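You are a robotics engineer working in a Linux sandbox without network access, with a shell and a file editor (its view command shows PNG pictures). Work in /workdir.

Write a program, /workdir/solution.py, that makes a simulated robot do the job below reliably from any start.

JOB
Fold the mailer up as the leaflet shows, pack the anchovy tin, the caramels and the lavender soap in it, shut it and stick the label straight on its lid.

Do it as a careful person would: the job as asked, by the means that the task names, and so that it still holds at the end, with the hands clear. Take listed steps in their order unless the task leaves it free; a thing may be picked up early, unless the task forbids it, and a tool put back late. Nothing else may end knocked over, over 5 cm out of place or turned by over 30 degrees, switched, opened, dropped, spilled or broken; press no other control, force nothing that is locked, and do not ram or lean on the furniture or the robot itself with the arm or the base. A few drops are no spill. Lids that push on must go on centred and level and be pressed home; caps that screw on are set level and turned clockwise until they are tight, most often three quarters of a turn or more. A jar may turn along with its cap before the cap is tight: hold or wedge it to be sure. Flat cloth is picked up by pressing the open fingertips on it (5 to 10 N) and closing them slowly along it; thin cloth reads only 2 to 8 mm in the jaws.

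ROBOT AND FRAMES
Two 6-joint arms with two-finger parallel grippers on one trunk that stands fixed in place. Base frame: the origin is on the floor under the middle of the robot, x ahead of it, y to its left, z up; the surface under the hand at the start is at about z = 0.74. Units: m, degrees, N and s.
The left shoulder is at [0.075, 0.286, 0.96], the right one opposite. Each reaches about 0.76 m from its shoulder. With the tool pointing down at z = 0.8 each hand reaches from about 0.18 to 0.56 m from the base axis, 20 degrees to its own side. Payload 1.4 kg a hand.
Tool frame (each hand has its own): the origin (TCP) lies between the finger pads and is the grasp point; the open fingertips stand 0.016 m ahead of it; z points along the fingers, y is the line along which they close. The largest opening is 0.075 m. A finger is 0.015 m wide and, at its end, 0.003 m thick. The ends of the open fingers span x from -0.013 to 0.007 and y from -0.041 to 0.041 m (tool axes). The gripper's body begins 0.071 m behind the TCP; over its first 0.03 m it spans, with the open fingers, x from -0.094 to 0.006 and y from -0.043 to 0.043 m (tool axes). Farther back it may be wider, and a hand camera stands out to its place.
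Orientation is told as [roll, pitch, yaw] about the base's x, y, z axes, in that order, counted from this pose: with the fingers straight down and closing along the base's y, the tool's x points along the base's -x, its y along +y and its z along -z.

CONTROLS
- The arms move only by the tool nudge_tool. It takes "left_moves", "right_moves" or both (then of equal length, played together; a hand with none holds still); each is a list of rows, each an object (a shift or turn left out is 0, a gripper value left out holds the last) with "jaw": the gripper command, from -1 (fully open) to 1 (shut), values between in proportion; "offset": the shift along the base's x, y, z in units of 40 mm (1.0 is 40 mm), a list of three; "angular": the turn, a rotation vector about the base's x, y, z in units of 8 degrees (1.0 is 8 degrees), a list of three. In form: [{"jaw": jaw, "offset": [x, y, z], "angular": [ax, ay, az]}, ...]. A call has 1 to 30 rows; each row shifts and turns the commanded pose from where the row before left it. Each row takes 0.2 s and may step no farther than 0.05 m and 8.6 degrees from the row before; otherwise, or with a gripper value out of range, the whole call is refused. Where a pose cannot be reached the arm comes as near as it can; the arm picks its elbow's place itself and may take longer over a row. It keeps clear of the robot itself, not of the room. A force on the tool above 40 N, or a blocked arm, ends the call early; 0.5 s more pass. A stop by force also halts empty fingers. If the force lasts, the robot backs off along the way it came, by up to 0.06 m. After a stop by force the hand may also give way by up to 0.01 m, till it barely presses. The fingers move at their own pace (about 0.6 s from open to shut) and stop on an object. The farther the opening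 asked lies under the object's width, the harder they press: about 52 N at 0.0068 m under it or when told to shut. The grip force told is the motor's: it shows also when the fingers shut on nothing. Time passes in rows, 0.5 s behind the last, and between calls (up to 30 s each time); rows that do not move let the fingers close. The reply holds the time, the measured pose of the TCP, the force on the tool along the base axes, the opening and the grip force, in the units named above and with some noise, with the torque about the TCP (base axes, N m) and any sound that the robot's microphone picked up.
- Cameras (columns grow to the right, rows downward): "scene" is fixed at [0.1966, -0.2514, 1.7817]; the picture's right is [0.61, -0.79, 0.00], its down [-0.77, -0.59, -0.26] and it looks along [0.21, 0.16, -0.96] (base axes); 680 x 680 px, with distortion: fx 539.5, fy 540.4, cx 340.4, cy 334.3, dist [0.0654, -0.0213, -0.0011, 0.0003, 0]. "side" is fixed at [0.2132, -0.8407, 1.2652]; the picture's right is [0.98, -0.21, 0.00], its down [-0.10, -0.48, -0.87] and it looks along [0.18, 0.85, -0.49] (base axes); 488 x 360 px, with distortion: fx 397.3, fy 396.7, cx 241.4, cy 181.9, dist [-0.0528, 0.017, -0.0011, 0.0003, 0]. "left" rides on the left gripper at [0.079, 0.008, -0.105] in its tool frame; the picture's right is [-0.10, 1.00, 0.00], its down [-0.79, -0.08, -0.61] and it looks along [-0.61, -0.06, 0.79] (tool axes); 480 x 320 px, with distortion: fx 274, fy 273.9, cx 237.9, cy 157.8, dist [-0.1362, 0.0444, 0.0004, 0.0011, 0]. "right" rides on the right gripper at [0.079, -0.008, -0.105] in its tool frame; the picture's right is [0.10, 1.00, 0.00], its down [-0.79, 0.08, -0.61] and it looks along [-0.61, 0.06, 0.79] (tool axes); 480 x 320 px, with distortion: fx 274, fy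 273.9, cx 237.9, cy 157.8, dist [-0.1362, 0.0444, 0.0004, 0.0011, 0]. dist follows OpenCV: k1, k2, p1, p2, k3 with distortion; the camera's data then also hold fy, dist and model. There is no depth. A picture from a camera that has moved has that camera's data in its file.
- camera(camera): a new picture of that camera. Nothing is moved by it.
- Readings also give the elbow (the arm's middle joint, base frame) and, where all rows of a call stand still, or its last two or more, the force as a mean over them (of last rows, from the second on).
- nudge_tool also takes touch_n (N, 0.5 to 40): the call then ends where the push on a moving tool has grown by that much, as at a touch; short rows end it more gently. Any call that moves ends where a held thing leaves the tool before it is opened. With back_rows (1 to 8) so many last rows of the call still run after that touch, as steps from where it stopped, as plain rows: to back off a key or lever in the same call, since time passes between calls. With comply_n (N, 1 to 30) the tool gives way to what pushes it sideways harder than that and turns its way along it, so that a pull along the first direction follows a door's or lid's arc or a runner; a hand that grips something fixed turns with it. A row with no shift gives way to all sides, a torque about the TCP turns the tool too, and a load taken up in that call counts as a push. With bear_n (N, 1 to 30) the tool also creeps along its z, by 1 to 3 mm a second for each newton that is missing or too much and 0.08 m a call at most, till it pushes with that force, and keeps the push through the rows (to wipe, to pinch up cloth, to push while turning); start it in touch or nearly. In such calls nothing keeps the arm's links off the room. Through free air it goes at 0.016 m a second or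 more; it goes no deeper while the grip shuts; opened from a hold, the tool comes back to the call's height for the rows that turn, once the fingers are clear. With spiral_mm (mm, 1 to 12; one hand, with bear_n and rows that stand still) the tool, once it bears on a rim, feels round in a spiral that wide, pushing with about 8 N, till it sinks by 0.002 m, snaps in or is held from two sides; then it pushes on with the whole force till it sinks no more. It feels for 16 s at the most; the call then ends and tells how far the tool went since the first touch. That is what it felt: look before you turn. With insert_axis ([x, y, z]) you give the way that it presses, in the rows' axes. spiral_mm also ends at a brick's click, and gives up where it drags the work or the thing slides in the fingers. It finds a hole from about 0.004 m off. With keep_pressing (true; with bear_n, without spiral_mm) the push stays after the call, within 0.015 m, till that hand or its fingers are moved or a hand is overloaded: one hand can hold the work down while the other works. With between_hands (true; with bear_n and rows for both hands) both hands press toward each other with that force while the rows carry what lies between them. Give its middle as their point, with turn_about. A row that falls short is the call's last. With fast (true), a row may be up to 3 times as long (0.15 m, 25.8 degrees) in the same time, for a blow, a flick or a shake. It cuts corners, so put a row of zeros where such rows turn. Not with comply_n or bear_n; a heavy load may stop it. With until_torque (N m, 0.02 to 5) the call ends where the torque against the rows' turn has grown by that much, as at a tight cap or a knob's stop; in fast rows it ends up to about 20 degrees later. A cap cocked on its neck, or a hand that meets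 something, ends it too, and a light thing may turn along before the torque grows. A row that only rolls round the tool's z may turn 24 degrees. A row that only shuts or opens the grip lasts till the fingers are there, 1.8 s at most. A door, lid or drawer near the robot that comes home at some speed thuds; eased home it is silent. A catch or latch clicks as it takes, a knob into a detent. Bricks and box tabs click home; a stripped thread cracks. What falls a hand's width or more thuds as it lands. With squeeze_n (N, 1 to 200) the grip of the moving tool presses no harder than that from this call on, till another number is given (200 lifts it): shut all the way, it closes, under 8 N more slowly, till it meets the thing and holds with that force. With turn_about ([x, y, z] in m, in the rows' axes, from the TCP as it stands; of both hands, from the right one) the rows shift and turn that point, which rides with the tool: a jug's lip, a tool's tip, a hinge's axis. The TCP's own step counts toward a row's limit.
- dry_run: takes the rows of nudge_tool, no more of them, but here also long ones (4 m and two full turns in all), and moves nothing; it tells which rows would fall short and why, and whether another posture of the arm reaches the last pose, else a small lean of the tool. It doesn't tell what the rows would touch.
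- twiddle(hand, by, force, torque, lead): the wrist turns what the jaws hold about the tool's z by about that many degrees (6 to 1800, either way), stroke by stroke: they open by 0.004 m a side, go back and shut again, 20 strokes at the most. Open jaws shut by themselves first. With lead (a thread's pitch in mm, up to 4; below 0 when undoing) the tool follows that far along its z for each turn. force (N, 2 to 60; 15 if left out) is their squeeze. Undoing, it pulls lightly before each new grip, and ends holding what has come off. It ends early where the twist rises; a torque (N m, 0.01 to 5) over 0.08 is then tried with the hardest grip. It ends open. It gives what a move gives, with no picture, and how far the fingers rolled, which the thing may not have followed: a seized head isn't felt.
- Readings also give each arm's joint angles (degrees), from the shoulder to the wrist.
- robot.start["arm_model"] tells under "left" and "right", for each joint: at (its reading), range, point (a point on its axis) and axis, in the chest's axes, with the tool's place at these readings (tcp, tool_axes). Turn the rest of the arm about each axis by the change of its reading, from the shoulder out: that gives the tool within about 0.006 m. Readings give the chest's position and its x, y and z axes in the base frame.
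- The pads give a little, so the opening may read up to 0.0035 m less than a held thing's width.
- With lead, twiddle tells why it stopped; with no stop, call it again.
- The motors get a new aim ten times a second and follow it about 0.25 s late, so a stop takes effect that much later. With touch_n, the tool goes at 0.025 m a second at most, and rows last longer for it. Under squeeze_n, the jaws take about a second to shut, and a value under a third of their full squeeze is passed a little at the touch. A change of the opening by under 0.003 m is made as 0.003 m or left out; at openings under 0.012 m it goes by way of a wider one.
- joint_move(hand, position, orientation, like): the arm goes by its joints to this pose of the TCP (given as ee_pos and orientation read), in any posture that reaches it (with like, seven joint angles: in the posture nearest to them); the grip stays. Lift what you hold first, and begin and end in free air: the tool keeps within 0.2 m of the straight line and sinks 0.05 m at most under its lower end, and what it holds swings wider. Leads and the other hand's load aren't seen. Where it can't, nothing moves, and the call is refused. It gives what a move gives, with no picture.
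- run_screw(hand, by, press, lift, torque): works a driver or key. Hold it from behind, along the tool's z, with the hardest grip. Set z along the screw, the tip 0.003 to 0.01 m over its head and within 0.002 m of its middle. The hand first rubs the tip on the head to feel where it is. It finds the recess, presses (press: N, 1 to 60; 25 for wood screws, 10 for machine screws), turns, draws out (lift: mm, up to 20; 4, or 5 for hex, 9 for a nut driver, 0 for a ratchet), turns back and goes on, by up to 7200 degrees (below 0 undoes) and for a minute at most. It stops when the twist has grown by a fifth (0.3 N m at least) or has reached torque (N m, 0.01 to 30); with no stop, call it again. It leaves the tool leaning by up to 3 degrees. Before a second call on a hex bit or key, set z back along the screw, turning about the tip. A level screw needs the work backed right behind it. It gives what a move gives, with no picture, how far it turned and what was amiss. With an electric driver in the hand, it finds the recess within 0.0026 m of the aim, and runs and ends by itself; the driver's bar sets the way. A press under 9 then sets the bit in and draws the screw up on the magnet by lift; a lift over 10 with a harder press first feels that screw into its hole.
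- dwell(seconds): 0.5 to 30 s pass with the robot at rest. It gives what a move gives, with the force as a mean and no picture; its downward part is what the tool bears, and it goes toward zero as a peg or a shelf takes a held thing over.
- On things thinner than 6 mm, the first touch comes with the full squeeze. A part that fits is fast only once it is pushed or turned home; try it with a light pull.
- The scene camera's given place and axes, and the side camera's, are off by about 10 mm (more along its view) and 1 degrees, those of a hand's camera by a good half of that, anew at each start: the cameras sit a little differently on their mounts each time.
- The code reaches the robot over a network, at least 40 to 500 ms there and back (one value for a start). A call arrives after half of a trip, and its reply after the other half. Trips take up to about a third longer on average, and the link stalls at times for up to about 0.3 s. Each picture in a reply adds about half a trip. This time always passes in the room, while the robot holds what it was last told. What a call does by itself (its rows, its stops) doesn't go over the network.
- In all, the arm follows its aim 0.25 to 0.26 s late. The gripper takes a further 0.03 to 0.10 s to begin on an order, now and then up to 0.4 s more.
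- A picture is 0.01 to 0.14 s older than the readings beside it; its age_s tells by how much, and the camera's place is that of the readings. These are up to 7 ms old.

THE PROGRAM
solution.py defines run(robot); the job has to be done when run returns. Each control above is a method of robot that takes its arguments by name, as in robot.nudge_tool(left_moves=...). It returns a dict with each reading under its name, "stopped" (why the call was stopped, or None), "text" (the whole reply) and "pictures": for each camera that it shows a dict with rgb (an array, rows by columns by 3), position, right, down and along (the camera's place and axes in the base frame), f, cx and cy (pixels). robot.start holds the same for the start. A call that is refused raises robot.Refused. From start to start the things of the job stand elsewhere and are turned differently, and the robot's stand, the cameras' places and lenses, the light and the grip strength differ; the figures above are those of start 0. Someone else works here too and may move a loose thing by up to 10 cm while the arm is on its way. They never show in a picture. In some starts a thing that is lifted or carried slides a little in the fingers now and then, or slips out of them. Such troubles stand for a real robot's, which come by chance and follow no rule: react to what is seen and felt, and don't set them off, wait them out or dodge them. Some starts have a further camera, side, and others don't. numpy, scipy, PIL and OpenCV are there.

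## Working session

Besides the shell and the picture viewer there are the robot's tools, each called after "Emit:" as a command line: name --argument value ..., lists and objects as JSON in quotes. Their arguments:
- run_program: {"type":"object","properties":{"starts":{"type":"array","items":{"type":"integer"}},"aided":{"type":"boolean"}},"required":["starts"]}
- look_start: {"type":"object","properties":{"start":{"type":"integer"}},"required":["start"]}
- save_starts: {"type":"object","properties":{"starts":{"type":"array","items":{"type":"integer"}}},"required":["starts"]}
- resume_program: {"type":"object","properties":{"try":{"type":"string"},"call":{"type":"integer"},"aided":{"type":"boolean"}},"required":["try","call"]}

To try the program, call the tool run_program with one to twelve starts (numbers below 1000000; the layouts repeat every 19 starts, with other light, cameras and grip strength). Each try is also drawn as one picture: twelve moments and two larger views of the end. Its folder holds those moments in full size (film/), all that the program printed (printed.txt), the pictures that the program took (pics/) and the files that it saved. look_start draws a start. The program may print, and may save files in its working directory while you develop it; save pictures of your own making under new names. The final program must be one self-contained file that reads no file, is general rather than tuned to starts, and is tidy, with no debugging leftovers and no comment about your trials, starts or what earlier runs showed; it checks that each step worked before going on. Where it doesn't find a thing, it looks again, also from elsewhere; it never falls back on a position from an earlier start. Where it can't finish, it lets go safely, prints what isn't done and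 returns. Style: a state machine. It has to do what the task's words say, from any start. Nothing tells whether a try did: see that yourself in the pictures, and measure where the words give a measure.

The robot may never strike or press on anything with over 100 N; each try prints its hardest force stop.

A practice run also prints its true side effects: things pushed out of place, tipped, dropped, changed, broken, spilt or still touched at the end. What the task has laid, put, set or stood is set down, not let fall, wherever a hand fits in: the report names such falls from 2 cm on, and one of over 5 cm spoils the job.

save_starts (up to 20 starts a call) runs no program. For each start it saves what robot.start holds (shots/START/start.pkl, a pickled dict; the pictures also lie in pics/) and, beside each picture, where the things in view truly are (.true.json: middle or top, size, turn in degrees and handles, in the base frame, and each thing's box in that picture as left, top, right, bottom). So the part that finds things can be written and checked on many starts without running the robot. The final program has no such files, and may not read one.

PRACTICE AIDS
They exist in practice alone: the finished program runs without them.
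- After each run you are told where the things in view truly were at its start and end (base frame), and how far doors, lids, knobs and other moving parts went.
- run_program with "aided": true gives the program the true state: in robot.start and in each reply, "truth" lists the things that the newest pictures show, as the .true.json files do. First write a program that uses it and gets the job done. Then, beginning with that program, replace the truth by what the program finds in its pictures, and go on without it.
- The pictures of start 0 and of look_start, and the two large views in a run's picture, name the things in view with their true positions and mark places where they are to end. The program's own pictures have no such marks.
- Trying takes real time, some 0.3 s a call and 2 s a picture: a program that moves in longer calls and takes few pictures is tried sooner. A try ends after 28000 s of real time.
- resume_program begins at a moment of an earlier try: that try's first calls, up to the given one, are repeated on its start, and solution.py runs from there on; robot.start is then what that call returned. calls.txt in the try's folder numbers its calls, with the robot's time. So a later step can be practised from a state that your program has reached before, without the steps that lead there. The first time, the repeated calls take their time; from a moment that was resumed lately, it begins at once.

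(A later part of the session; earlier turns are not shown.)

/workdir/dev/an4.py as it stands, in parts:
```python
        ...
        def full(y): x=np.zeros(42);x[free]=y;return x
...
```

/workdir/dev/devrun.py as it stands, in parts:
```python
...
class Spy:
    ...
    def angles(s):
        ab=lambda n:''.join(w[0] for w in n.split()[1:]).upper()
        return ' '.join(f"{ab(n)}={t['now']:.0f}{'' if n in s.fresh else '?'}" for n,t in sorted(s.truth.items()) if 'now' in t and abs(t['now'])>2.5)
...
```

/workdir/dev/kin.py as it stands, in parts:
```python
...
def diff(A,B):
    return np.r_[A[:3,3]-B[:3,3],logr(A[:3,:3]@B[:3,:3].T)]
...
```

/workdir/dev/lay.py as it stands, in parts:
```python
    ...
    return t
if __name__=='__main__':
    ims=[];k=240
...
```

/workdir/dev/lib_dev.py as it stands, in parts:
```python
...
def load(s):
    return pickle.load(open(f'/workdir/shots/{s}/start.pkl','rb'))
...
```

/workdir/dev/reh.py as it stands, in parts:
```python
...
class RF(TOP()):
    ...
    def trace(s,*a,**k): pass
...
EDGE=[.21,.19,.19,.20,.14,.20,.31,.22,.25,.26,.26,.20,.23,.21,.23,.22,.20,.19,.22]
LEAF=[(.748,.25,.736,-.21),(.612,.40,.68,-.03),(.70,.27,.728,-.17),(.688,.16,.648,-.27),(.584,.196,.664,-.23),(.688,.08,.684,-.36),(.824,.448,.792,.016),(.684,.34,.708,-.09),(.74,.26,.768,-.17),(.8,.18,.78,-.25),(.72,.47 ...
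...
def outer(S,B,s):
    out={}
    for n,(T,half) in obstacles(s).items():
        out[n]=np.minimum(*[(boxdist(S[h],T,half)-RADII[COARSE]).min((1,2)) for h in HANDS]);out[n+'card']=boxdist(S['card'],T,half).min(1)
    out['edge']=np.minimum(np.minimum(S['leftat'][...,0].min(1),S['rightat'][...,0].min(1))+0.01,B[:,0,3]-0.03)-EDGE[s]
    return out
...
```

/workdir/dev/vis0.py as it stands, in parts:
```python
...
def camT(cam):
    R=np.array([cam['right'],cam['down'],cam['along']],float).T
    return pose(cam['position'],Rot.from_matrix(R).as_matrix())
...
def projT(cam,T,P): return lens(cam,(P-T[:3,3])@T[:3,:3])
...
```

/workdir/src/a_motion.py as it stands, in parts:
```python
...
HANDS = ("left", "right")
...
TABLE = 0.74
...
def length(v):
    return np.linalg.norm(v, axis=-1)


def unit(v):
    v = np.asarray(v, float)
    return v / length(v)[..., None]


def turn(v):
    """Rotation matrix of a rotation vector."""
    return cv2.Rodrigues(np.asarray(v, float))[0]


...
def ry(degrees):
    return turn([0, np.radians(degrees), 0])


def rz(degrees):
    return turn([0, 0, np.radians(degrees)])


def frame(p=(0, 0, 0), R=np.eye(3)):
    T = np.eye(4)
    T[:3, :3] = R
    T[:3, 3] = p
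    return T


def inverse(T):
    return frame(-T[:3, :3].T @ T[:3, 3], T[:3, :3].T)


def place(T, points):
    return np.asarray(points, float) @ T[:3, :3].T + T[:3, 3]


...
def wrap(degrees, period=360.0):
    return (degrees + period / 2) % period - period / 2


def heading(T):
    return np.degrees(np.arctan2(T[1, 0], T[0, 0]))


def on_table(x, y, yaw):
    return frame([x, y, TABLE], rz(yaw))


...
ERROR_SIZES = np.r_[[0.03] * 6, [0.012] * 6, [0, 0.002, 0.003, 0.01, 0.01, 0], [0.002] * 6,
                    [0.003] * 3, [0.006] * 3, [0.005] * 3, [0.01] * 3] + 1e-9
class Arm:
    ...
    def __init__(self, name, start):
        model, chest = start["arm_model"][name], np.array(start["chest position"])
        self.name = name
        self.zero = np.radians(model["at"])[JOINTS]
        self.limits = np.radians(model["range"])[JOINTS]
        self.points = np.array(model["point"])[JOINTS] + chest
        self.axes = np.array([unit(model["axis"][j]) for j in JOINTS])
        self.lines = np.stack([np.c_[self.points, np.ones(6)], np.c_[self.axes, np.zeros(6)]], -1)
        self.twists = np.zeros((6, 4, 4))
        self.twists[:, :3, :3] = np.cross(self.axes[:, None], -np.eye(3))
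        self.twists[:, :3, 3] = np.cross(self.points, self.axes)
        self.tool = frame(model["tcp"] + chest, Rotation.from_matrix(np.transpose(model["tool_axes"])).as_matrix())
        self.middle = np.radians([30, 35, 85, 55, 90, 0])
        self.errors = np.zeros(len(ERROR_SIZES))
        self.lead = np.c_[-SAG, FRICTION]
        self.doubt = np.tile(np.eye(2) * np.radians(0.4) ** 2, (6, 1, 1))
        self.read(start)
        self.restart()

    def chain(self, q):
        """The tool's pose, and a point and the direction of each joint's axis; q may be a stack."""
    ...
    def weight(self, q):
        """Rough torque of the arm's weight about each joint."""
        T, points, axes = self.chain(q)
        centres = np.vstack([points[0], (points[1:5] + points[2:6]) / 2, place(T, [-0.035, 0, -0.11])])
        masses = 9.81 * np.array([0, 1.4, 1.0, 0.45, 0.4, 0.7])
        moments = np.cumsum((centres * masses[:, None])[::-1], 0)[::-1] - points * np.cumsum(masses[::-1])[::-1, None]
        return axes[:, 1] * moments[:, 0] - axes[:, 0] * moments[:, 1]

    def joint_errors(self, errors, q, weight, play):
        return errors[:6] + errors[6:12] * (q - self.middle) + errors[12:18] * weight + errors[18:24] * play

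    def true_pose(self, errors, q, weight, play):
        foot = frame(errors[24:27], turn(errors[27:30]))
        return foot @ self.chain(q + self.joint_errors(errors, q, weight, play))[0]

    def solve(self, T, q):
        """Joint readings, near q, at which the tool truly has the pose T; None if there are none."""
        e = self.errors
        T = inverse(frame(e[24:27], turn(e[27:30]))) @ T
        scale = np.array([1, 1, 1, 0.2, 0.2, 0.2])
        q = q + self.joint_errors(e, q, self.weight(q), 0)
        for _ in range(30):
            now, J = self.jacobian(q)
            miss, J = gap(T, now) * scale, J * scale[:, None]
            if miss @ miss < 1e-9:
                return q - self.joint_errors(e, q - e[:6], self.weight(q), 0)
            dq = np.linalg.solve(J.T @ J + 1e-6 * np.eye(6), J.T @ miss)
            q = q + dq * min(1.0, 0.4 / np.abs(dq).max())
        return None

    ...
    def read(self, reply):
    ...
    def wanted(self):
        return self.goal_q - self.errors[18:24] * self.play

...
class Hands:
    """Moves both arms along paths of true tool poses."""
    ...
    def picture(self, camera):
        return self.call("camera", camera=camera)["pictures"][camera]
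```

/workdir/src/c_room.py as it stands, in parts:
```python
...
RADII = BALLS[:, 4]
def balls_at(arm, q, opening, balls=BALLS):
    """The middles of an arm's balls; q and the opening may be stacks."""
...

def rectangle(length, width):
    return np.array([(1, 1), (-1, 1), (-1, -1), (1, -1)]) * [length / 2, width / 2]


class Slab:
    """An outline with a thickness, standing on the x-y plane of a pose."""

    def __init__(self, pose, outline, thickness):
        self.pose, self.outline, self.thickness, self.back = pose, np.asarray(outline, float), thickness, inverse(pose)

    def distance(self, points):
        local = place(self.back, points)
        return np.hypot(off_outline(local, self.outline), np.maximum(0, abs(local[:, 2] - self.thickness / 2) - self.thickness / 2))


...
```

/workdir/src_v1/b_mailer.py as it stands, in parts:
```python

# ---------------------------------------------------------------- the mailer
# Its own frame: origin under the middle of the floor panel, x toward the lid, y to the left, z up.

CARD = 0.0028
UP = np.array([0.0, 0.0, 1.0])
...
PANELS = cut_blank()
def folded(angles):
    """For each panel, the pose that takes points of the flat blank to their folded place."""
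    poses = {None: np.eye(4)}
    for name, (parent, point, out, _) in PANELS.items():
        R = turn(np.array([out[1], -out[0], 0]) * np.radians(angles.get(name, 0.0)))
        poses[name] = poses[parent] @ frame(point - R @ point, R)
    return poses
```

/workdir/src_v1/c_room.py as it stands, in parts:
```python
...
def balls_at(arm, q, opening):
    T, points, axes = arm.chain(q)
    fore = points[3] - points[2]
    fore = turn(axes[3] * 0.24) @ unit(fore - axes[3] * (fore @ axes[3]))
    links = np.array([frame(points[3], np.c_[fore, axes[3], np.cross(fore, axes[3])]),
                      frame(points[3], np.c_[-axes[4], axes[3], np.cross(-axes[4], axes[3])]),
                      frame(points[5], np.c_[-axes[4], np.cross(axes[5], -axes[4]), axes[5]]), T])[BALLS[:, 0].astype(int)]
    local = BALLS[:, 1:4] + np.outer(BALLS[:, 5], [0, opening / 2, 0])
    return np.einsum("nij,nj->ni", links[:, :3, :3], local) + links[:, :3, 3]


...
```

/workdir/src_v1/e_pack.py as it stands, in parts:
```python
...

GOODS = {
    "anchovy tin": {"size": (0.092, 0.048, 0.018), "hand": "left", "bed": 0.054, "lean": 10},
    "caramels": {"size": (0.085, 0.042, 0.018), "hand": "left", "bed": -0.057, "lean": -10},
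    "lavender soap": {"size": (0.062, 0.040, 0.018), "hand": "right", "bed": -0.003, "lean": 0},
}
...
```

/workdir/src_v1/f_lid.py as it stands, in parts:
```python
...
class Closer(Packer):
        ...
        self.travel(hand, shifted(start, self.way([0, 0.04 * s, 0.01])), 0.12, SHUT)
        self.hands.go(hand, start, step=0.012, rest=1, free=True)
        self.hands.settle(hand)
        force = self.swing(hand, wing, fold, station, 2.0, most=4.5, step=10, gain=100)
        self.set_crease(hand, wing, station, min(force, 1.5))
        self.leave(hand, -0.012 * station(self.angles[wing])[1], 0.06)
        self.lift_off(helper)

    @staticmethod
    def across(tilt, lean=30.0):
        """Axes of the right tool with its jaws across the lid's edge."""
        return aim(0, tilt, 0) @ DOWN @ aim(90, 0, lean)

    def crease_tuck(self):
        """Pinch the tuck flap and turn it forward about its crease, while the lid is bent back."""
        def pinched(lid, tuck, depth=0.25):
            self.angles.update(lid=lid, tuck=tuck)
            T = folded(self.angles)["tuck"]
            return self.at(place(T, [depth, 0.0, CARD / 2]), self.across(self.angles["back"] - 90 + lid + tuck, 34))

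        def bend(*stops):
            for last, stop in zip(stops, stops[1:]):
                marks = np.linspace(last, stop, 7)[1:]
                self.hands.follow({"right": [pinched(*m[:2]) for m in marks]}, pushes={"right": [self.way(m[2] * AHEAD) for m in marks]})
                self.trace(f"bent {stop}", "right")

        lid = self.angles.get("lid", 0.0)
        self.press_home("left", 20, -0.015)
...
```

View /workdir/pics/m.png

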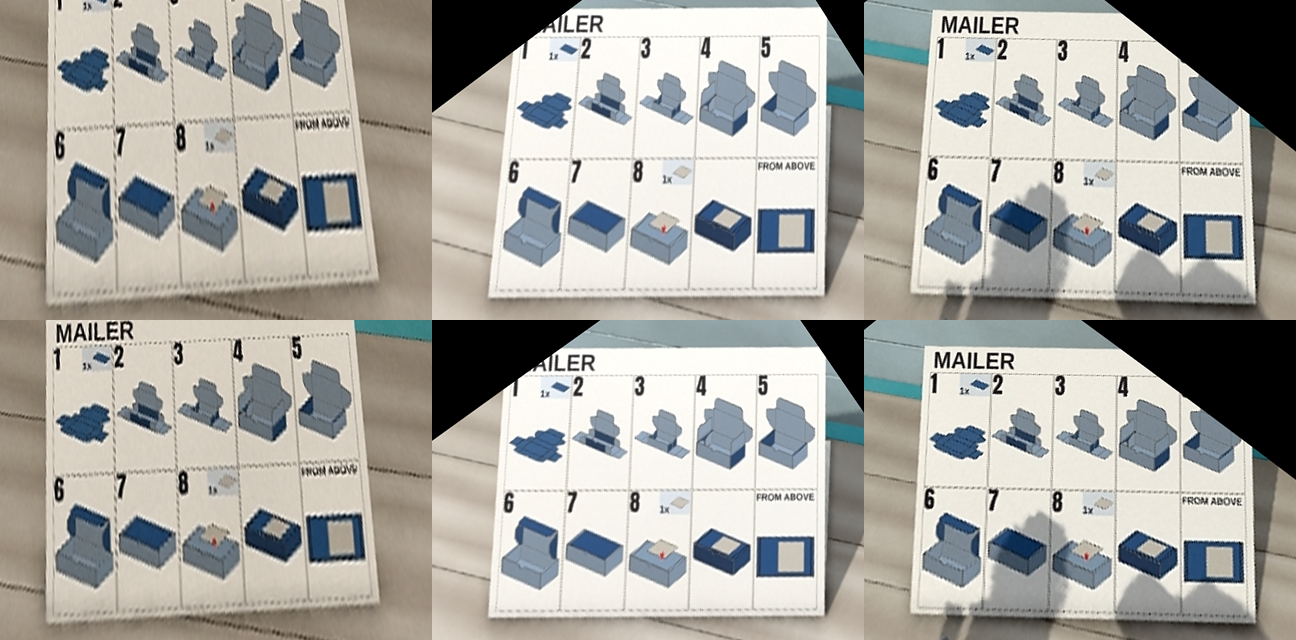

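```bash
cd /workdir/dev; cat > t23.py <<'E'
from lay import *
import vis0
from reh import LEAF
for s in (1,17,4):
  for lean in (25,30):
    cam=pickle.load(open(f'/workdir/shots/{s}/start.pkl','rb'))['pictures']['scene'];a,b=np.reshape(LEAF[s],(2,2));d=a-b
    F=on_table(*(a+b)/2,np.degrees(np.arctan2(-d[0],d[1])))@frame(R=ry(lean))
    Z,Y=np.meshgrid(np.arange(0.34,-0.03,-.001),np.arange(.25,-.25,-.001),indexing='ij')
    uv=vis0.projT(cam,vis0.camT(cam),place(F,np.stack([0*Z,Y,Z],-1))).astype(np.float32)
    im=cv2.remap(cam['rgb'],uv[...,0],uv[...,1],cv2.INTER_CUBIC).astype(np.float32)+1
    c=(im[...,2]-im[...,0])/(im[...,2]+im[...,0]);m=cv2.morphologyEx((c>0.07).astype(np.uint8),cv2.MORPH_OPEN,np.ones((5,5)))
    n,l,st,ce=cv2.connectedComponentsWithStats(m);print(s,lean,[(int(250-c_[0]),int(340-c_[1]),int(x[2]),int(x[3]),int(x[4])) for x,c_ in sorted(zip(st[1:],ce[1:]),key=lambda t:(t[1][1]>200,t[1][0])) if 600<x[4]<5000])
    g=im.sum(-1);col=g[:,150:350].mean(1);row=g[300:330].mean(0);e=np.diff(col);r=np.diff(row)
    print('    bottom',340-(315+e[315:].argmin()),'top',340-(e[:80].argmax()),'left',250-r[:70].argmax(),'right',250-(430+r[430:].argmin()))
E
python t23.py
```

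```text
1 25 [(142, 199, 65, 39, 1757), (63, 210, 61, 51, 1578), (-15, 211, 62, 52, 1514), (-90, 211, 68, 80, 3743), (-171, 211, 67, 79, 3504), (-235, 220, 30, 36, 924), (146, 72, 68, 81, 3961), (68, 74, 68, 49, 2339), (-10, 58, 68, 49, 1961), (-89, 72, 71, 52, 2026), (-166, 69, 72, 47, 2188)]
    bottom 0 top 317 left 200 right -220
1 30 [(148, 188, 67, 38, 1711), (68, 199, 61, 50, 1538), (-11, 199, 63, 51, 1479), (-87, 199, 69, 77, 3643), (-169, 200, 68, 76, 3412), (-235, 208, 30, 34, 898), (148, 68, 68, 75, 3741), (70, 69, 69, 47, 2232), (-9, 54, 68, 46, 1840), (-88, 68, 71, 49, 1912), (-166, 66, 72, 44, 1934)]
    bottom 0 top 302 left 201 right -219
17 25 [(163, 211, 64, 41, 1819), (84, 218, 48, 33, 879), (-66, 215, 57, 52, 1386), (-140, 218, 56, 39, 1190), (-219, 326, 63, 31, 1732), (162, 76, 65, 81, 2993), (85, 82, 66, 47, 2157), (0, 70, 61, 41, 1099), (-72, 85, 70, 54, 2108), (-148, 85, 72, 51, 2089)]
    bottom 2 top 340 left 214 right -204
17 30 [(163, 189, 65, 38, 1713), (83, 196, 56, 29, 865), (-77, 190, 52, 36, 1013), (-147, 195, 56, 36, 1107), (-224, 298, 51, 32, 1441), (162, 67, 66, 72, 2644), (84, 73, 67, 41, 1957), (0, 62, 63, 36, 986), (-74, 75, 71, 49, 1908), (-150, 76, 71, 45, 1863)]
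    bottom 2 top 311 left 214 right -205
4 25 [(227, 269, 45, 26, 895), (154, 204, 66, 39, 1796), (74, 213, 61, 51, 1535), (-6, 212, 61, 51, 1459), (-83, 210, 68, 81, 3736), (-165, 204, 68, 69, 3094), (158, 77, 68, 82, 4046), (78, 75, 71, 54, 2629), (0, 58, 72, 50, 2157), (-83, 69, 74, 54, 2199), (-163, 63, 75, 49, 2368)]
    bottom -2 top 320 left 213 right -218
4 30 [(231, 258, 38, 24, 733), (159, 195, 67, 38, 1780), (77, 204, 63, 50, 1514), (-4, 202, 63, 50, 1450), (-83, 200, 69, 79, 3692), (-167, 195, 69, 67, 3045), (159, 72, 68, 78, 3871), (79, 71, 71, 51, 2501), (0, 54, 73, 47, 2045), (-83, 65, 74, 51, 2097), (-164, 59, 75, 46, 2245)]
    bottom -2 top 309 left 214 right -219
```

```bash
cd /workdir; python - <<'E'
p='src/e_pack.py';s=open(p).read()
a=s.index('GOODS = {');b=s.index('GRASP =')
goods=s[a:b];s=s[:a]+s[b:];open(p,'w').write(s)
p='src/b_mailer.py';s=open(p).read()
s=s.replace("# ---------------------------------------------------------------- the mailer\n# Its own frame:","# ---------------------------------------------------------------- the things\n# The mailer's own frame:")
s+='''

def hinges(panel):
    """The creases between a panel and the floor."""
    return [] if panel == "floor" else [panel] + hinges(PANELS[panel][0])


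def rectangle(length, width):
    return np.array([(1, 1), (-1, 1), (-1, -1), (1, -1)]) * [length / 2, width / 2]


CREASES = [name for name in PANELS if name != "floor"]
'''+goods+'''LABEL = rectangle(0.092, 0.091)  # in the feeder's frame, whose x points from the label's free end into the feeder
FEEDER, FEEDER_TOP = rectangle(0.118, 0.12) + [0.036, 0], 0.075
LEAFLET = frame(R=ry(-59))  # the sheet, in the frame of the middle of its lower edge
'''
open(p,'w').write(s)
p='src/c_room.py';s=open(p).read()
a=s.index('def rectangle');b=s.index('class Slab');s=s[:a]+s[b:];open(p,'w').write(s)
E
cat > src/c_sight.py <<'E'


# ---------------------------------------------------------------- seeing

class Part:
    """A convex piece of a thing, with marks along its edges at which pictures are measured."""

    def __init__(self, thing, name, outline, thickness, pose=np.eye(4), creases=()):
        self.thing, self.name, self.thickness, self.pose = thing, name, thickness, pose
        outline = outline[cv2.convexHull(outline.astype(np.float32), returnPoints=False)[:, 0]]
        sides = np.roll(outline, -1, 0) - outline
        outward = unit(np.c_[sides[:, 1], -sides[:, 0], 0 * sides[:, 0]])
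        cut = [thing == "mailer" and not any(abs((a + side / 2 - p[:2]) @ out[:2]) < 1e-4 for p, out in creases)
               for a, side in zip(outline, sides)]
        planes = np.r_[[[0, 0, -1, 0], [0, 0, 1, -thickness]], np.c_[outward, -(outward[:, :2] * outline).sum(1)]]
        self.planes, self.cut = np.resize(planes, (10, 4)), np.resize([False, False] + cut, 10)
        self.corners = np.r_[np.c_[outline, [0] * len(outline)], np.c_[outline, [thickness] * len(outline)]]
        marks = [(*(a + unit(side) * along), 0, *out, is_cut) for a, side, out, is_cut in zip(outline, sides, outward, cut)
                 for along in np.linspace(0.005, length(side) - 0.005, int(length(side) / 0.008))]
        self.marks = np.array([m for m in marks if not (name == "lid" and m[0] > 0.205 or name == "front" and abs(m[1]) < 0.014)])


def make_parts():
    parts = [Part("mailer", name, outline, CARD, creases=[p[1:3] for n, p in PANELS.items() if p[0] and name in (n, p[0])])
             for name, (_, _, _, outline) in PANELS.items()]
    parts += [Part(name, name, rectangle(*good["size"][:2]), good["size"][2]) for name, good in GOODS.items()]
    parts += [Part("feeder", "block", FEEDER, FEEDER_TOP - 0.002), Part("feeder", "label", LABEL, 0.0002, frame(FEEDER_TOP * UP))]
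    parts += [Part("label", "label", LABEL, 0.0002)]
    return parts + [Part("leaflet", "drawing", rectangle(0.046, 0.064) + [up, y], 0.0002, LEAFLET)
                    for up in (0.066, 0.195) for y in np.linspace(-0.157, 0.157, 5)]


PARTS = make_parts()
# For each thing: weights on red, green, blue and a constant that all give more than zero on it,
# weights that make it stand out from what is around it, and the least step that these make at its edge.
COLOURS = {
    "mailer": ([[-1.8, 0, 1, -0.06], [0, -1.22, 1, -0.03]], [-0.25, -0.75, 1], 0.13),
    "anchovy tin": ([[1, 0, -1.7, -0.1], [-0.62, 1, 0, 0]], [0.5, 0.5, -1], 0.2),
    "caramels": ([[1, -1.55, 0, -0.08], [1, 0, -1.4, 0]], [1, -1, 0], 0.2),
    "lavender soap": ([[0, -1.17, 1, -0.05], [1, -0.97, 0, 0]], [0.5, -1, 0.5], 0.1),
    "feeder": ([[-1, -1, -1, 1.7], [1.9, 0, -1, 0.05], [-1, 0, 1.05, 0]], [1, 0, 0], 0.25),
    "label": ([[1, 0, 0, -0.6]], [1, 0, 0], 0.25),
    "leaflet": ([[-1.14, 0, 1, -0.02], [0, -1.04, 1, 0]], [-1, 0, 1], 0.1),
}
GRID = 0.003


def twist(point, axis):
    """Velocity at the origin and spin of a turn about an axis through a point."""
    return np.concatenate([np.cross(point, axis), axis], -1)


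def cast(origin, rays, planes):
    """For each ray, the first part that it meets (-1 for none) and the plane of that part."""
    slope = (rays.astype(np.float32) @ planes[..., :3].reshape(-1, 3).T.astype(np.float32)).reshape(len(rays), -1, 10)
    way = -(planes @ np.r_[origin, 1]).astype(np.float32) / (slope + np.float32(1e-12))
    entries = np.where(slope < 0, way, -np.inf)
    entry = entries.max(-1)
    entry[(entry > np.where(slope < 0, np.inf, way).min(-1)) | (entry < 0)] = np.inf
    each, first = np.arange(len(rays)), entry.argmin(1)
    return np.where(np.isfinite(entry[each, first]), first, -1), entries[each, first].argmax(-1)


class View:
    """A picture in which the table has its true colour, with what the robot hides in it."""

    def __init__(self, camera, picture, hands):
        self.camera, self.size = camera, np.array(picture["rgb"].shape[1::-1])
        self.focal, self.middle = np.array([picture["f"], picture["fy"]]), np.array([picture["cx"], picture["cy"]])
        self.dist = np.array(picture["dist"], float)
        axes = Rotation.from_matrix(np.transpose([picture[k] for k in ("right", "down", "along")])).as_matrix()
        self.told = frame(picture["position"], axes)
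        if camera in HANDS:
            arm = hands[camera]
            self.joints, self.mount = (arm.q, arm.weight(arm.q), arm.play), inverse(arm.chain(arm.q)[0]) @ self.told
        rgb = picture["rgb"].astype(np.float32)
        table = self.sample(rgb, self.pixels(self.told, plane(0.3, 0.65, -0.55, 0.55, TABLE, 0.008))).reshape(-1, 3)
        table = table[(table.max(1) < 1.5 * table.min(1)) & (table.min(1) > 80)]
        table = np.percentile(table, 60, axis=0) if len(table) > 40 else np.array([190, 181, 167])
        self.rgb = rgb * np.float32([1.05, 1.0, 0.92] / table)
        self.hidden, self.shades = np.zeros(rgb.shape[:2], np.float32), {}

    def pixels(self, pose, points):
        local = (points - pose[:3, 3]) @ pose[:3, :3]
        x, y = np.moveaxis(local[..., :2] / np.maximum(local[..., 2:], 1e-3), -1, 0)
        k1, k2, p1, p2, k3 = self.dist
        r2 = x * x + y * y
        swell = 1 + r2 * (k1 + r2 * (k2 + r2 * k3))
        bent = np.stack([x * swell + 2 * p1 * x * y + p2 * (r2 + 2 * x * x), y * swell + p1 * (r2 + 2 * y * y) + 2 * p2 * x * y], -1)
        return np.where((r2 < 2.8)[..., None] & (local[..., 2:] > 0.01), bent * self.focal + self.middle, -999.0)

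    def rays(self, pose, pixels):
        flat = cv2.undistortPoints(((pixels - self.middle) / self.focal).reshape(-1, 1, 2), np.eye(3), self.dist)[:, 0]
        return np.c_[flat, np.ones(len(flat))] @ pose[:3, :3].T

    @staticmethod
    def sample(image, pixels, outside=0.0):
        return cv2.remap(image, pixels.astype(np.float32), None, cv2.INTER_LINEAR, borderValue=(outside,) * 3)

    def hide(self, pose, balls, radii):
        for ball, radius, pixel in zip(balls - pose[:3, 3], radii, self.pixels(pose, balls)):
            if pixel[0] > -900 and length(ball) > radius + 0.03:
                size = self.focal[0] * radius * length(ball) / (ball @ pose[:3, 2]) ** 2
                cv2.circle(self.hidden, (int(pixel[0]), int(pixel[1])), int(size + 3), 1.0, -1)

    def clear(self, pixels):
        return (self.sample(self.hidden, pixels[None], 1.0)[0] < 0.01) & ((pixels > 4) & (pixels < self.size - 5)).all(1)

    def coloured(self, tests):
        tests = np.array(tests, np.float32)
        return (self.rgb @ tests[:, :3].T + tests[:, 3] > 0).all(-1).astype(np.float32)

    def edges(self, thing, pixels, across, thin, reach):
        """How far along its normal the nearest edge, or thin line, lies from each pixel; NaN if none is within reach."""
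        _, weights, least = COLOURS[thing]
        if thing not in self.shades:
            self.shades[thing] = self.rgb @ np.float32(weights)
        steps = np.arange(-int(reach.max()) - 4, int(reach.max()) + 4.1, 0.5)
        lines, along = pixels[:, None] + steps[:, None] * across[:, None], across[:, None, ::-1] * [1, -1]
        shade = sum(self.sample(self.shades[thing], lines + k * along, np.nan) for k in (-1.3, 0, 1.3)) / 3

        def at(k):
            return shade[:, 6 + k:len(steps) - 6 + k]

        thin, steps = thin[:, None], steps[7:-7]
        strength = np.where(thin, (at(-5) + at(5)) / 2 - at(0), at(-2) - at(2))
        real = np.where(thin, np.minimum(at(-6), at(6)) - at(0) > 0.6 * least,
                        (at(-5) - at(5) > least) & (at(5) < 0.6 * at(-5)) & (strength > 0.3 * (at(-5) - at(5))))
        before, peak, after = strength[:, :-2], strength[:, 1:-1], strength[:, 2:]
        distance = np.where(real[:, 1:-1] & (peak >= before) & (peak > after), abs(steps), np.inf)
        best = np.arange(len(pixels)), distance.argmin(1)
        offset = steps[best[1]] + 0.25 * (before - after)[best] / np.minimum((before + after - 2 * peak)[best], -1e-6)
        found = distance[best] <= reach
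        return np.where(found & self.clear(pixels + np.where(found, offset, 0)[:, None] * across), offset, np.nan)


def plane(near, far, right, left, height, step=GRID):
    """A grid of points on a level plane."""
    x, y = np.meshgrid(np.arange(near, far, step), np.arange(right, left, step), indexing="ij")
    return np.stack([x, y, np.full(x.shape, height)], -1)


def spans(sizes):
    ends = np.cumsum(list(sizes.values()))
    return {name: slice(end - size, end) for (name, size), end in zip(sizes.items(), ends)}


# What is estimated: the errors of arms and cameras and the places of things, which last from look to look;
# and for one look, the creases and what else is amiss in each picture (pose, and width of edges).
CAMERAS = ("scene", "side") + HANDS
STATE = spans({"left": 36, "right": 36, "scene": 6, "side": 6, **{name: 3 for name in COLOURS}, "creases": len(CREASES),
               **{camera + " picture": 7 for camera in CAMERAS}})
LASTING, WHOLE = STATE["creases"].start, STATE["right picture"].stop
PICTURE_DOUBT = {camera: [0.0003] * 3 + [0.003 if camera in HANDS else 0.0001] * 3 + [0.3] for camera in CAMERAS}


class Sight:
    """Keeps track of where the things are, and of the errors of arms and cameras, by fitting edges to pictures."""

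    def __init__(self, hands):
        self.hands = hands
        self.cameras = [c for c in CAMERAS if c in hands.robot.start["pictures"]]
        self.state = np.zeros(WHOLE)
        sizes = np.r_[ERROR_SIZES, ERROR_SIZES, ([0.012] * 3 + [0.014] * 3) * 2, [0.01] * 3 * len(COLOURS)]
        self.doubt = np.diag(sizes ** 2)
        self.heights = {}  # of the things that are known and lie still
        self.root = "floor"  # the panel that lies on the table

    def pose(self, thing, state=None):
        x, y, yaw = (self.state if state is None else state)[STATE[thing]]
        return frame([x, y, self.heights[thing]], turn(yaw * UP))

    def suppose(self, thing, pose, shift=0.0, swing=0.0):
        """Take a thing to have gone to a pose, give or take a shift and a swing in degrees."""
        span = STATE[thing]
        self.state[span], self.heights[thing] = (pose[0, 3], pose[1, 3], np.radians(heading(pose))), pose[2, 3]
        self.doubt[span, span] += np.diag([shift, shift, np.radians(swing)]) ** 2

    def spread(self, thing):
        return np.sqrt(np.trace(self.doubt[STATE[thing], STATE[thing]][:2, :2]))

    def view(self, camera, picture=None):
        view = View(camera, picture or self.hands.picture(camera), self.hands)
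        pose = self.camera(view, self.state)[0]
        view.hide(pose, np.c_[[0.11] * 21, np.linspace(-0.5, 0.5, 21), [0.83] * 21], [0.055] * 21)
        for hand, arm in self.hands.arms.items():
            q = arm.q + arm.joint_errors(arm.errors, arm.q, arm.weight(arm.q), arm.play)
            points = arm.chain(q)[1]
            balls = np.vstack([balls_at(arm, q, arm.opening), np.linspace(points[1], points[2], 5)])
            view.hide(pose, place(arm.foot(arm.errors), balls), np.r_[RADII, [0.05] * 5] + (0.002 if hand == camera else 0.005))
        return view

    def camera(self, view, state):
        """A camera's pose, and the twist that each number of the state gives it."""
        twists, span, own = np.zeros((WHOLE, 6)), STATE[view.camera], STATE[view.camera + " picture"]
        errors = state[span]
        if view.camera in HANDS:
            arm, (q, weight, play) = self.hands[view.camera], view.joints
            pose = arm.true_pose(errors, *view.joints) @ view.mount @ frame(errors[30:33], turn(errors[33:]))
            joints = twist(*arm.chain(q + arm.joint_errors(errors, *view.joints))[1:])
            twists[span][:30] = np.vstack([joints * np.reshape(k, (-1, 1)) for k in (1, q - arm.middle, weight, play)] + [np.eye(6)])
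        else:
            pose = view.told @ frame(errors[:3], turn(errors[3:]))
        pose = pose @ frame(state[own][:3], turn(state[own][3:6]))
        twists[span][-6:] = twists[own][:6] = np.vstack([np.c_[pose[:3, :3].T, np.zeros((3, 3))], twist(pose[:3, 3], pose[:3, :3].T)])
        return pose, twists

    def parts(self, state):
        """The parts that lie still, their poses, and the twist that each number of the state gives them."""
        parts = [part for part in PARTS if part.thing in self.heights and part.thing != "leaflet"]
        things = {name: self.pose(name, state) for name in self.heights}
        panels = folded(dict(zip(CREASES, np.degrees(state[STATE["creases"]]))))
        base = things.get("mailer", np.eye(4)) @ inverse(panels[self.root])
        poses = np.array([base @ panels[p.name] if p.thing == "mailer" else things[p.thing] @ p.pose for p in parts])
        creases = np.array([twist(place(base @ panels[c], PANELS[c][1]), (base @ panels[c])[:3, :3] @ np.cross(PANELS[c][2], UP))
                            for c in CREASES])
        twists = np.zeros((len(parts), WHOLE, 6))
        for part, own in zip(parts, twists):
            own[STATE[part.thing]] = np.eye(6)[0], np.eye(6)[1], twist(things[part.thing][:3, 3], UP)
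            if part.thing == "mailer":
                own[STATE["creases"]] = creases * [[(c in hinges(part.name)) - (c in hinges(self.root))] for c in CREASES]
        return parts, poses, twists

    def marks(self, view, state, placed, wanted):
        """The marks of the wanted parts that a picture should show as an edge of their colour, or as a thin line in it."""
        (parts, poses, twists), (camera, camera_twists) = placed, self.camera(view, state)
        found = []
        for k, (part, pose) in enumerate(zip(parts, poses)):
            if wanted(part):
                eye, points, outward = place(inverse(pose), camera[:3, 3]), part.marks[:, :3], part.marks[:, 3:6]
                facing = ((eye - points) * outward).sum(1) > 0
                near = ~facing if part.thing in GOODS else np.full(len(points), eye[2] > 0)
                found.append(np.c_[place(pose, points + np.outer(near, part.thickness * UP)),
                                   place(pose, points + np.outer(~near, part.thickness * UP)), outward @ pose[:3, :3].T,
                                   np.cross(outward, UP) @ pose[:3, :3].T, facing * part.marks[:, 6], [k] * len(points)])
        found = np.vstack(found)
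        found = found[view.clear(view.pixels(camera, found[:, :3]))]
        if not len(found):
            return None
        points, behind, outward, along, cut, owner = *np.split(found[:, :12], 4, 1), found[:, 12] > 0, found[:, 13].astype(int)
        pixels = view.pixels(camera, points)
        slopes = np.stack([view.pixels(camera, points + step) - pixels for step in 1e-4 * np.eye(3)], 1) / 1e-4
        across = unit(np.einsum("ni,nij->nj", along, slopes))[:, ::-1] * [1, -1]
        pull = np.einsum("nij,nj->ni", slopes, across)
        way = np.sign((pull * outward).sum(1))[:, None]
        across, pull = across * way, pull * way
        width = cut * (pull * (behind - points)).sum(1)
        probes = np.c_[np.tile([-2.5, -0.8, 1.0, 3.0], (len(points), 1)), width / 2, width + 2.5]
        planes = np.array([part.planes @ inverse(pose) for part, pose in zip(parts, poses)])
        met, face = cast(camera[:3, 3], view.rays(camera, pixels[:, None] + probes[..., None] * across[:, None]), planes)
        met, face = met.reshape(probes.shape), face.reshape(probes.shape)
        kinds = np.array([p.thing + " block" * (p.name == "block") for p in parts] + [""])
        tinted = (kinds[met] == kinds[owner, None]) & ~np.array([p.cut for p in parts])[met, face]
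        inside = tinted[:, 0] & tinted[:, 1] & (met[:, 1] == owner)
        thin = inside & (width > 0.7) & (width < 4) & (met[:, 4] == owner) & tinted[:, 5]
        seen = thin | inside & ~tinted[:, 2] & ~tinted[:, 3]
        seen &= (kinds[owner] != "feeder") | (kinds[met[:, 3]] == "feeder block")
        points, pixels = np.where(thin[:, None], (points + behind) / 2, points), pixels + (thin * width / 2)[:, None] * across
        wrench = np.c_[pull, np.cross(points, pull)][seen]
        rows = np.einsum("nkj,nj->nk", twists[owner[seen]], wrench) - wrench @ camera_twists.T
        rows[:, STATE[view.camera + " picture"].stop - 1] = ~thin[seen]
        return {"view": view, "pixels": pixels[seen], "across": across[seen], "thin": thin[seen], "rows": rows,
                "state": state.copy(), "thing": kinds[owner[seen]], "part": np.array([p.name for p in parts])[owner[seen]],
                "noise": np.hypot(0.25, length(pull[seen]) * np.where(kinds[owner[seen]] == "mailer", 0.0004, 0.0008))}

    def misses(self, marks, state, reach):
        """How far from its place at this state each mark is seen."""
        bias = STATE[marks["view"].camera + " picture"].stop - 1
        shift = marks["rows"] @ (state - marks["state"]) + marks["rows"][:, bias] * marks["state"][bias]
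        pixels, misses = marks["pixels"] + shift[:, None] * marks["across"], np.empty(len(shift))
        for thing in set(marks["thing"]):
            own = marks["thing"] == thing
            misses[own] = marks["view"].edges(thing, pixels[own], marks["across"][own], marks["thin"][own], reach[own])
        return misses

    def all_marks(self, views, state, wanted):
        placed = self.parts(state)
        return [m for m in (self.marks(view, state, placed, wanted) for view in views) if m and len(m["rows"])]

    def fit(self, views, things, slack):
        """Fit the state to pictures; slack holds how many degrees each crease may be off.

        Gives the state, its covariance, and for each mark its camera, thing, part and whether the picture agrees.
        """
        first = self.state.copy()
        first[STATE["creases"].stop:] = 0
        prior = np.diag(np.concatenate([np.zeros(LASTING), np.radians(slack)] + [PICTURE_DOUBT[c] for c in CAMERAS]) ** 2)
        prior[:LASTING, :LASTING] = self.doubt
        root, state, doubt = np.linalg.cholesky(prior), first, prior
        for k in range(9):
            if k in (0, 2, 4, 6):
                marks = self.all_marks(views, state, lambda part: part.thing in things and part.name != "block")
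                if not marks:
                    return first, prior, []
                rows, noise = (np.concatenate([m[key] for m in marks]) for key in ("rows", "noise"))
                scaled = rows @ root
                widest = length(scaled)
            spread = np.maximum(np.sqrt(((rows @ doubt) * rows).sum(1)), widest * 0.55 ** k * (k < 7))
            reach = np.split(np.minimum(2.5 * spread + 2.5, 45), np.cumsum([len(m["rows"]) for m in marks])[:-1])
            misses = np.concatenate([self.misses(m, state, r) for m, r in zip(marks, reach)])
            seen, misses = np.isfinite(misses), np.nan_to_num(misses)
            target = misses + rows @ (state - first)
            for scale in (1.0, 0.5, 0.25):
                size = np.hypot(noise, 0.7 * scale * spread * (k < 7))
                weights = seen / (1 + (misses / (2 * size)) ** 2) ** 2 / (5 * size ** 2)
                inner = np.linalg.inv(np.eye(WHOLE) + (scaled.T * weights) @ scaled)
                state = first + root @ inner @ (scaled.T @ (weights * target))
                misses = target - rows @ (state - first)
            doubt = root @ inner @ root.T
        agreed = seen & (abs(misses) < 0.6 + 2.5 * noise)
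        labels = [(m["view"].camera, thing, part) for m in marks for thing, part in zip(m["thing"], m["part"])]
        return state, doubt, [(*label, ok) for label, ok in zip(labels, agreed)]

    def accept(self, state, doubt):
        self.state, self.doubt = state, doubt[:LASTING, :LASTING].copy()
        for hand, arm in self.hands.arms.items():
            arm.recalibrate(state[STATE[hand]].copy())

    def scan(self, views, creases, angles):
        """For each of these angles, how well the pictures agree with the creases being folded so far."""
        scores, spots = [], [STATE["creases"].start + CREASES.index(c) for c in creases]
        for angle in angles:
            state, score = self.state.copy(), 0.0
            state[spots], state[STATE["creases"].stop:] = np.radians(angle), 0
            for marks in self.all_marks(views, state, lambda part: part.thing == "mailer" and creases[0] in hinges(part.name)):
                swing = abs(marks["rows"][:, spots].sum(1)) * np.radians(angles[1] - angles[0])
                score += np.where(np.isfinite(self.misses(marks, state, 1.5 + 2 * marks["noise"] + swing / 2)), 1, -0.6).sum()
            scores.append(score)
        return np.array(scores)

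    def from_above(self, view, tests, grid):
        """A picture laid on a grid: 1 where it has a colour, -1 where it hasn't, 0 where it can't be seen."""
        signs = (2 * view.coloured(tests) - 1) * (1 - view.hidden)
        return view.sample(signs, view.pixels(self.camera(view, self.state)[0], grid))

    def outline(self, view, thing, pose, height):
        """A thing at a pose as a camera would lay it on a level plane: 1 on its colour, -1 round it, else 0."""
        eye, panels = self.camera(view, self.state)[0][:3, 3], folded(dict(zip(CREASES, np.degrees(self.state[STATE["creases"]]))))
        shapes = []
        for part in PARTS:
            if part.thing == thing:
                corners = place(pose @ (panels[part.name] if thing == "mailer" else part.pose), part.corners)
                laid = eye + (corners - eye) * ((eye[2] - height) / np.maximum(eye[2] - corners[:, 2:], 0.4 * (eye[2] - height)))
                shapes.append((np.round((laid - pose[:3, 3])[:, 1::-1] / GRID * 16).astype(np.int32), part.name != "label"))
        half = max(abs(shape).max() for shape, _ in shapes) // 16 + 6
        inside, ring = np.zeros((2, 2 * half + 1, 2 * half + 1), np.uint8)
        for shape, own in shapes:
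            cv2.fillConvexPoly(inside, cv2.convexHull(shape + 16 * half), int(own), shift=4)
            cv2.fillConvexPoly(ring, cv2.convexHull(shape + 16 * half), 1, shift=4)
        return 2.0 * np.float32(inside) - cv2.dilate(ring, np.ones((9, 9), np.uint8)), half

    def find(self, views, thing, area, yaws, height=TABLE):
        """Search an area (near, far, right, left) for a thing. Gives its likeliest pose, and how well it matches."""
        level = height + {"mailer": CARD, "feeder": FEEDER_TOP, "leaflet": 0.0}.get(thing, 0.014)
        border, best = 0.45 if thing in ("mailer", "leaflet") else 0.18, (None, 0.0)
        maps = [self.from_above(view, COLOURS[thing][0], plane(*(np.array(area) + [-border, border] * 2), level)) for view in views]
        margin, middle = round(border / GRID), (np.mean(area[:2]), np.mean(area[2:]))
        for _ in range(2):
            best = (best[0], 0.0)
            for yaw in yaws:
                scores = 0
                for view, signs in zip(views, maps):
                    shape, half = self.outline(view, thing, frame([*middle, height], rz(yaw)), level)
                    shape = np.where(shape > 0, 0.5 / (shape > 0).sum(), shape * 0.5 / (shape < 0).sum()).astype(np.float32)
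                    match = cv2.filter2D(signs, -1, shape, borderType=cv2.BORDER_CONSTANT)
                    scores = scores + np.maximum(match[margin:-margin, margin:-margin], 0) ** 2
                x, y = np.unravel_index(scores.argmax(), scores.shape)
                if np.sqrt(scores[x, y]) > best[1]:
                    best = frame([area[0] + x * GRID, area[2] + y * GRID, height], rz(yaw)), np.sqrt(scores[x, y])
            if best[0] is None:
                break
            middle, yaws = best[0][:2, 3], heading(best[0]) + np.linspace(-1, 1, 9) * (yaws[1] - yaws[0])
        return best

    def table_edge(self, view):
        """The near edge of the table by its teal border, as a point on it and a normal into the table; None if unseen."""
        grid = plane(0.1, 0.42, -0.6, 0.6, TABLE)
        teal = grid[self.from_above(view, [[-1.35, 1, 0, -0.03], [0, 1, -0.8, 0], [-1.35, 0, 1, 0]], grid) > 0.5]
        normals = [rz(a)[:, 0] for a in np.arange(-12, 12.1, 0.5)]
        counts = np.array([np.convolve(np.histogram(teal @ n, 160, (0, 160 * GRID))[0], np.ones(6), "valid") for n in normals])
        k, first = np.unravel_index(counts.argmax(), counts.shape)
        return (normals[k] * (first - 1) * GRID, normals[k]) if counts.max() > 300 else None
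E
python - <<'E'
p='/workdir/src/a_motion.py';s=open(p).read()
s=s.replace('''    def true_pose(self, errors, q, weight, play):
        foot = frame(errors[24:27], turn(errors[27:30]))
        return foot @ self.chain(q + self.joint_errors(errors, q, weight, play))[0]
''','''    @staticmethod
    def foot(errors):
        return frame(errors[24:27], turn(errors[27:30]))

    def true_pose(self, errors, q, weight, play):
        return self.foot(errors) @ self.chain(q + self.joint_errors(errors, q, weight, play))[0]

    def recalibrate(self, errors):
        """Take new errors; the arm stays where it is."""
        self.errors = errors
        self.goal = self.true_pose(errors, self.goal_q, self.weight(self.goal_q), 0)
''')
s=s.replace("T = inverse(frame(e[24:27], turn(e[27:30]))) @ T","T = inverse(self.foot(e)) @ T")
open(p,'w').write(s)
E
cd dev; cat > v1.py <<'E'
from lay import *
from reh import LEAF,EDGE
import time
class R0:
    Refused=Exception
    def __init__(s,st): s.start=st
def sight_at(s):
    st=pickle.load(open(f'/workdir/shots/{s}/start.pkl','rb'));hs=Hands(R0(st));return Sight(hs),st
if __name__=='__main__':
  for s in range(19):
    g,st=sight_at(s);t=things(s);t0=time.time();v=g.view('scene',st['pictures']['scene']);o=[]
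    for n,area,yaws in [('mailer',(.2,.6,-.3,.35),np.arange(0,360,6))]+[(n,(.15,.8,-.65,.72),np.arange(0,180,15)) for n in GOODS]+[('feeder',(.25,.8,-.65,.3),np.arange(-60,61,10)),('leaflet',(.5,.95,-.4,.5),np.arange(-30,31,4))]:
        P,sc=g.find([v],n,area,yaws)
        if n=='leaflet': a,b=np.reshape(LEAF[s],(2,2));d=a-b;c,y=(a+b)/2,np.degrees(np.arctan2(-d[0],d[1]))
        else: x=t['label' if n=='feeder' else n];c,y=x['centre'][:2],x['yaw']+90*(n in('mailer','feeder'))
        o.append('%s %.2f (%.0f %.0f %.0f)'%(n[:4],sc,*(P[:2,3]-c)*1e3,wrap(heading(P)-y,180 if n in GOODS else 360)))
    e=g.table_edge(v);print(s,*o,'edge',e and '%.0f'%((e[0]@e[1]/e[1][0]-EDGE[s])*1e3),'%.0fs'%(time.time()-t0),flush=True)
E
python v1.py
```

```text
0 mail 0.51 (6 -5 0) anch 0.83 (10 -6 2) cara 0.25 (-51 -220 74) lave 0.81 (-1 -3 -3) feed 0.86 (0 -5 -2) leaf 0.48 (1 -9 -1) edge 3 2s
1 mail 0.52 (0 -1 -1) anch 0.69 (3 -10 -1) cara 0.43 (3 -10 -2) lave 0.45 (-4 -4 -6) feed 0.84 (-4 -4 -2) leaf 0.48 (1 -12 1) edge -28 2s
2 mail 0.53 (-4 16 0) anch 0.41 (-2 14 -2) cara 0.28 (-189 -135 33) lave 0.44 (-2 11 -4) feed 0.87 (1 10 0) leaf 0.35 (2 -6 0) edge 14 2s
3 mail 0.57 (11 5 -0) anch 0.73 (11 -2 -1) cara 0.75 (13 4 0) lave 0.61 (4 6 -2) feed 0.67 (2 3 -0) leaf 0.47 (0 15 0) edge -29 2s
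4 mail 0.30 (22 14 6) anch 0.55 (-1 8 5) cara 0.26 (-34 -132 -2) lave 0.71 (14 -3 3) feed 0.88 (17 1 -2) leaf 0.45 (2 1 -2) edge None 2s
5 mail 0.85 (-7 -1 1) anch 0.60 (-93 400 6) cara 0.74 (-10 6 2) lave 0.77 (-2 -4 6) feed 0.42 (3 -3 2) leaf 0.46 (-6 1 1) edge 1 2s
6 mail 0.92 (0 24 -2) anch 0.56 (3 19 -3) cara 0.77 (6 16 -1) lave 0.71 (-3 30 3) feed 0.60 (-6 22 -1) leaf 0.45 (-5 10 -1) edge -1 2s
7 mail 0.87 (10 -7 0) anch 0.24 (10 -22 18) cara 0.72 (11 -10 -2) lave 0.77 (7 -8 4) feed 0.32 (10 -3 -1) leaf 0.46 (-4 -6 -0) edge -1 2s
8 mail 0.65 (-16 2 1) anch 0.24 (-57 -458 -53) cara 0.74 (-20 3 3) lave 0.27 (-10 5 -2) feed 0.71 (-12 8 -2) leaf 0.46 (-2 2 0) edge -4 2s
9 mail 0.93 (13 -14 -1) anch 0.48 (20 -24 12) cara 0.77 (12 -20 2) lave 0.39 (10 -10 -1) feed 0.80 (7 -15 0) leaf 0.38 (-2 -2 5) edge 13 2s
10 mail 0.90 (8 17 -2) anch 0.25 (-204 -839 -50) cara 0.26 (-192 -1024 -42) lave 0.70 (2 14 2) feed 0.64 (3 12 -1) leaf 0.44 (-1 -9 0) edge 4 2s
11 mail 0.89 (-17 -1 0) anch 0.65 (-24 -11 5) cara 0.71 (-18 -6 0) lave 0.63 (-16 -0 -7) feed 0.73 (-17 2 -4) leaf 0.50 (3 18 -2) edge -5 2s
12 mail 0.47 (-27 10 -0) anch 0.25 (-174 -69 -3) cara 0.27 (10 -165 -53) lave 0.27 (-130 490 88) feed 0.70 (-32 11 1) leaf 0.46 (6 5 -0) edge 1 2s
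13 mail 0.53 (12 -14 0) anch 0.76 (14 -9 -4) cara 0.78 (17 -9 0) lave 0.80 (11 -18 2) feed 0.87 (15 -19 2) leaf 0.46 (-3 2 -1) edge 9 2s
14 mail 0.75 (-7 -13 0) anch 0.80 (-11 -9 2) cara 0.84 (-7 -9 -1) lave 0.27 (-31 852 -89) feed 0.87 (3 -22 0) leaf 0.46 (1 -0 -0) edge -35 2s
15 mail 0.92 (0 9 -2) anch 0.38 (111 383 -10) cara 0.26 (-22 -29 -54) lave 0.71 (-3 18 -0) feed 0.77 (-8 17 -2) leaf 0.48 (8 -8 4) edge 38 2s
16 mail 0.78 (2 -5 2) anch 0.33 (-10 -19 -1) cara 0.25 (-57 -953 27) lave 0.74 (2 2 -2) feed 0.70 (-1 5 -3) leaf 0.48 (-1 4 0) edge 64 2s
17 mail 0.62 (-17 -10 -1) anch 0.67 (-13 -11 -3) cara 0.44 (-15 -12 3) lave 0.84 (-18 -12 -2) feed 0.85 (-20 -12 0) leaf 0.51 (3 5 2) edge -1 2s
18 mail 0.90 (2 -26 1) anch 0.77 (-3 -29 1) cara 0.76 (-3 -26 -2) lave 0.80 (-2 -19 5) feed 0.38 (4 -15 0) leaf 0.47 (-1 12 2) edge -4 2s
```

```bash
cd /workdir/dev; cat > v2.py <<'E'
from v1 import *
ims=[]
for s in map(int,sys.argv[1:]):
    g,st=sight_at(s);v=g.view('scene',st['pictures']['scene']);grid=plane(.1,.9,-.6,.72,TABLE)
    im=np.clip(v.sample(v.rgb,v.pixels(v.told,grid))*120,0,255).astype(np.uint8);hid=v.sample(v.hidden,v.pixels(v.told,grid))>0.5;im[hid]//=2
    for tests,c in [(COLOURS[n][0],c) for n,c in (('leaflet',(0,255,255)),('mailer',(0,0,255)),('anchovy tin',(255,255,0)),('caramels',(255,0,0)),('lavender soap',(255,0,255)),('feeder',(255,128,0)))]+[([[-1.35, 1, 0, -0.03], [0, 1, -0.8, 0], [-1.35, 0, 1, 0]],(0,255,0))]:
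        im[g.from_above(v,tests,grid)>0.5]=c
    ims.append(im[::-1,::-1,::-1])
cv2.imwrite('/workdir/pics/m.png',np.vstack([np.hstack(ims[i:i+3]) for i in range(0,len(ims),3)]))
E
python v2.py 1 5 7 15 16 18 3 14 9
```

```text
(no output)
```

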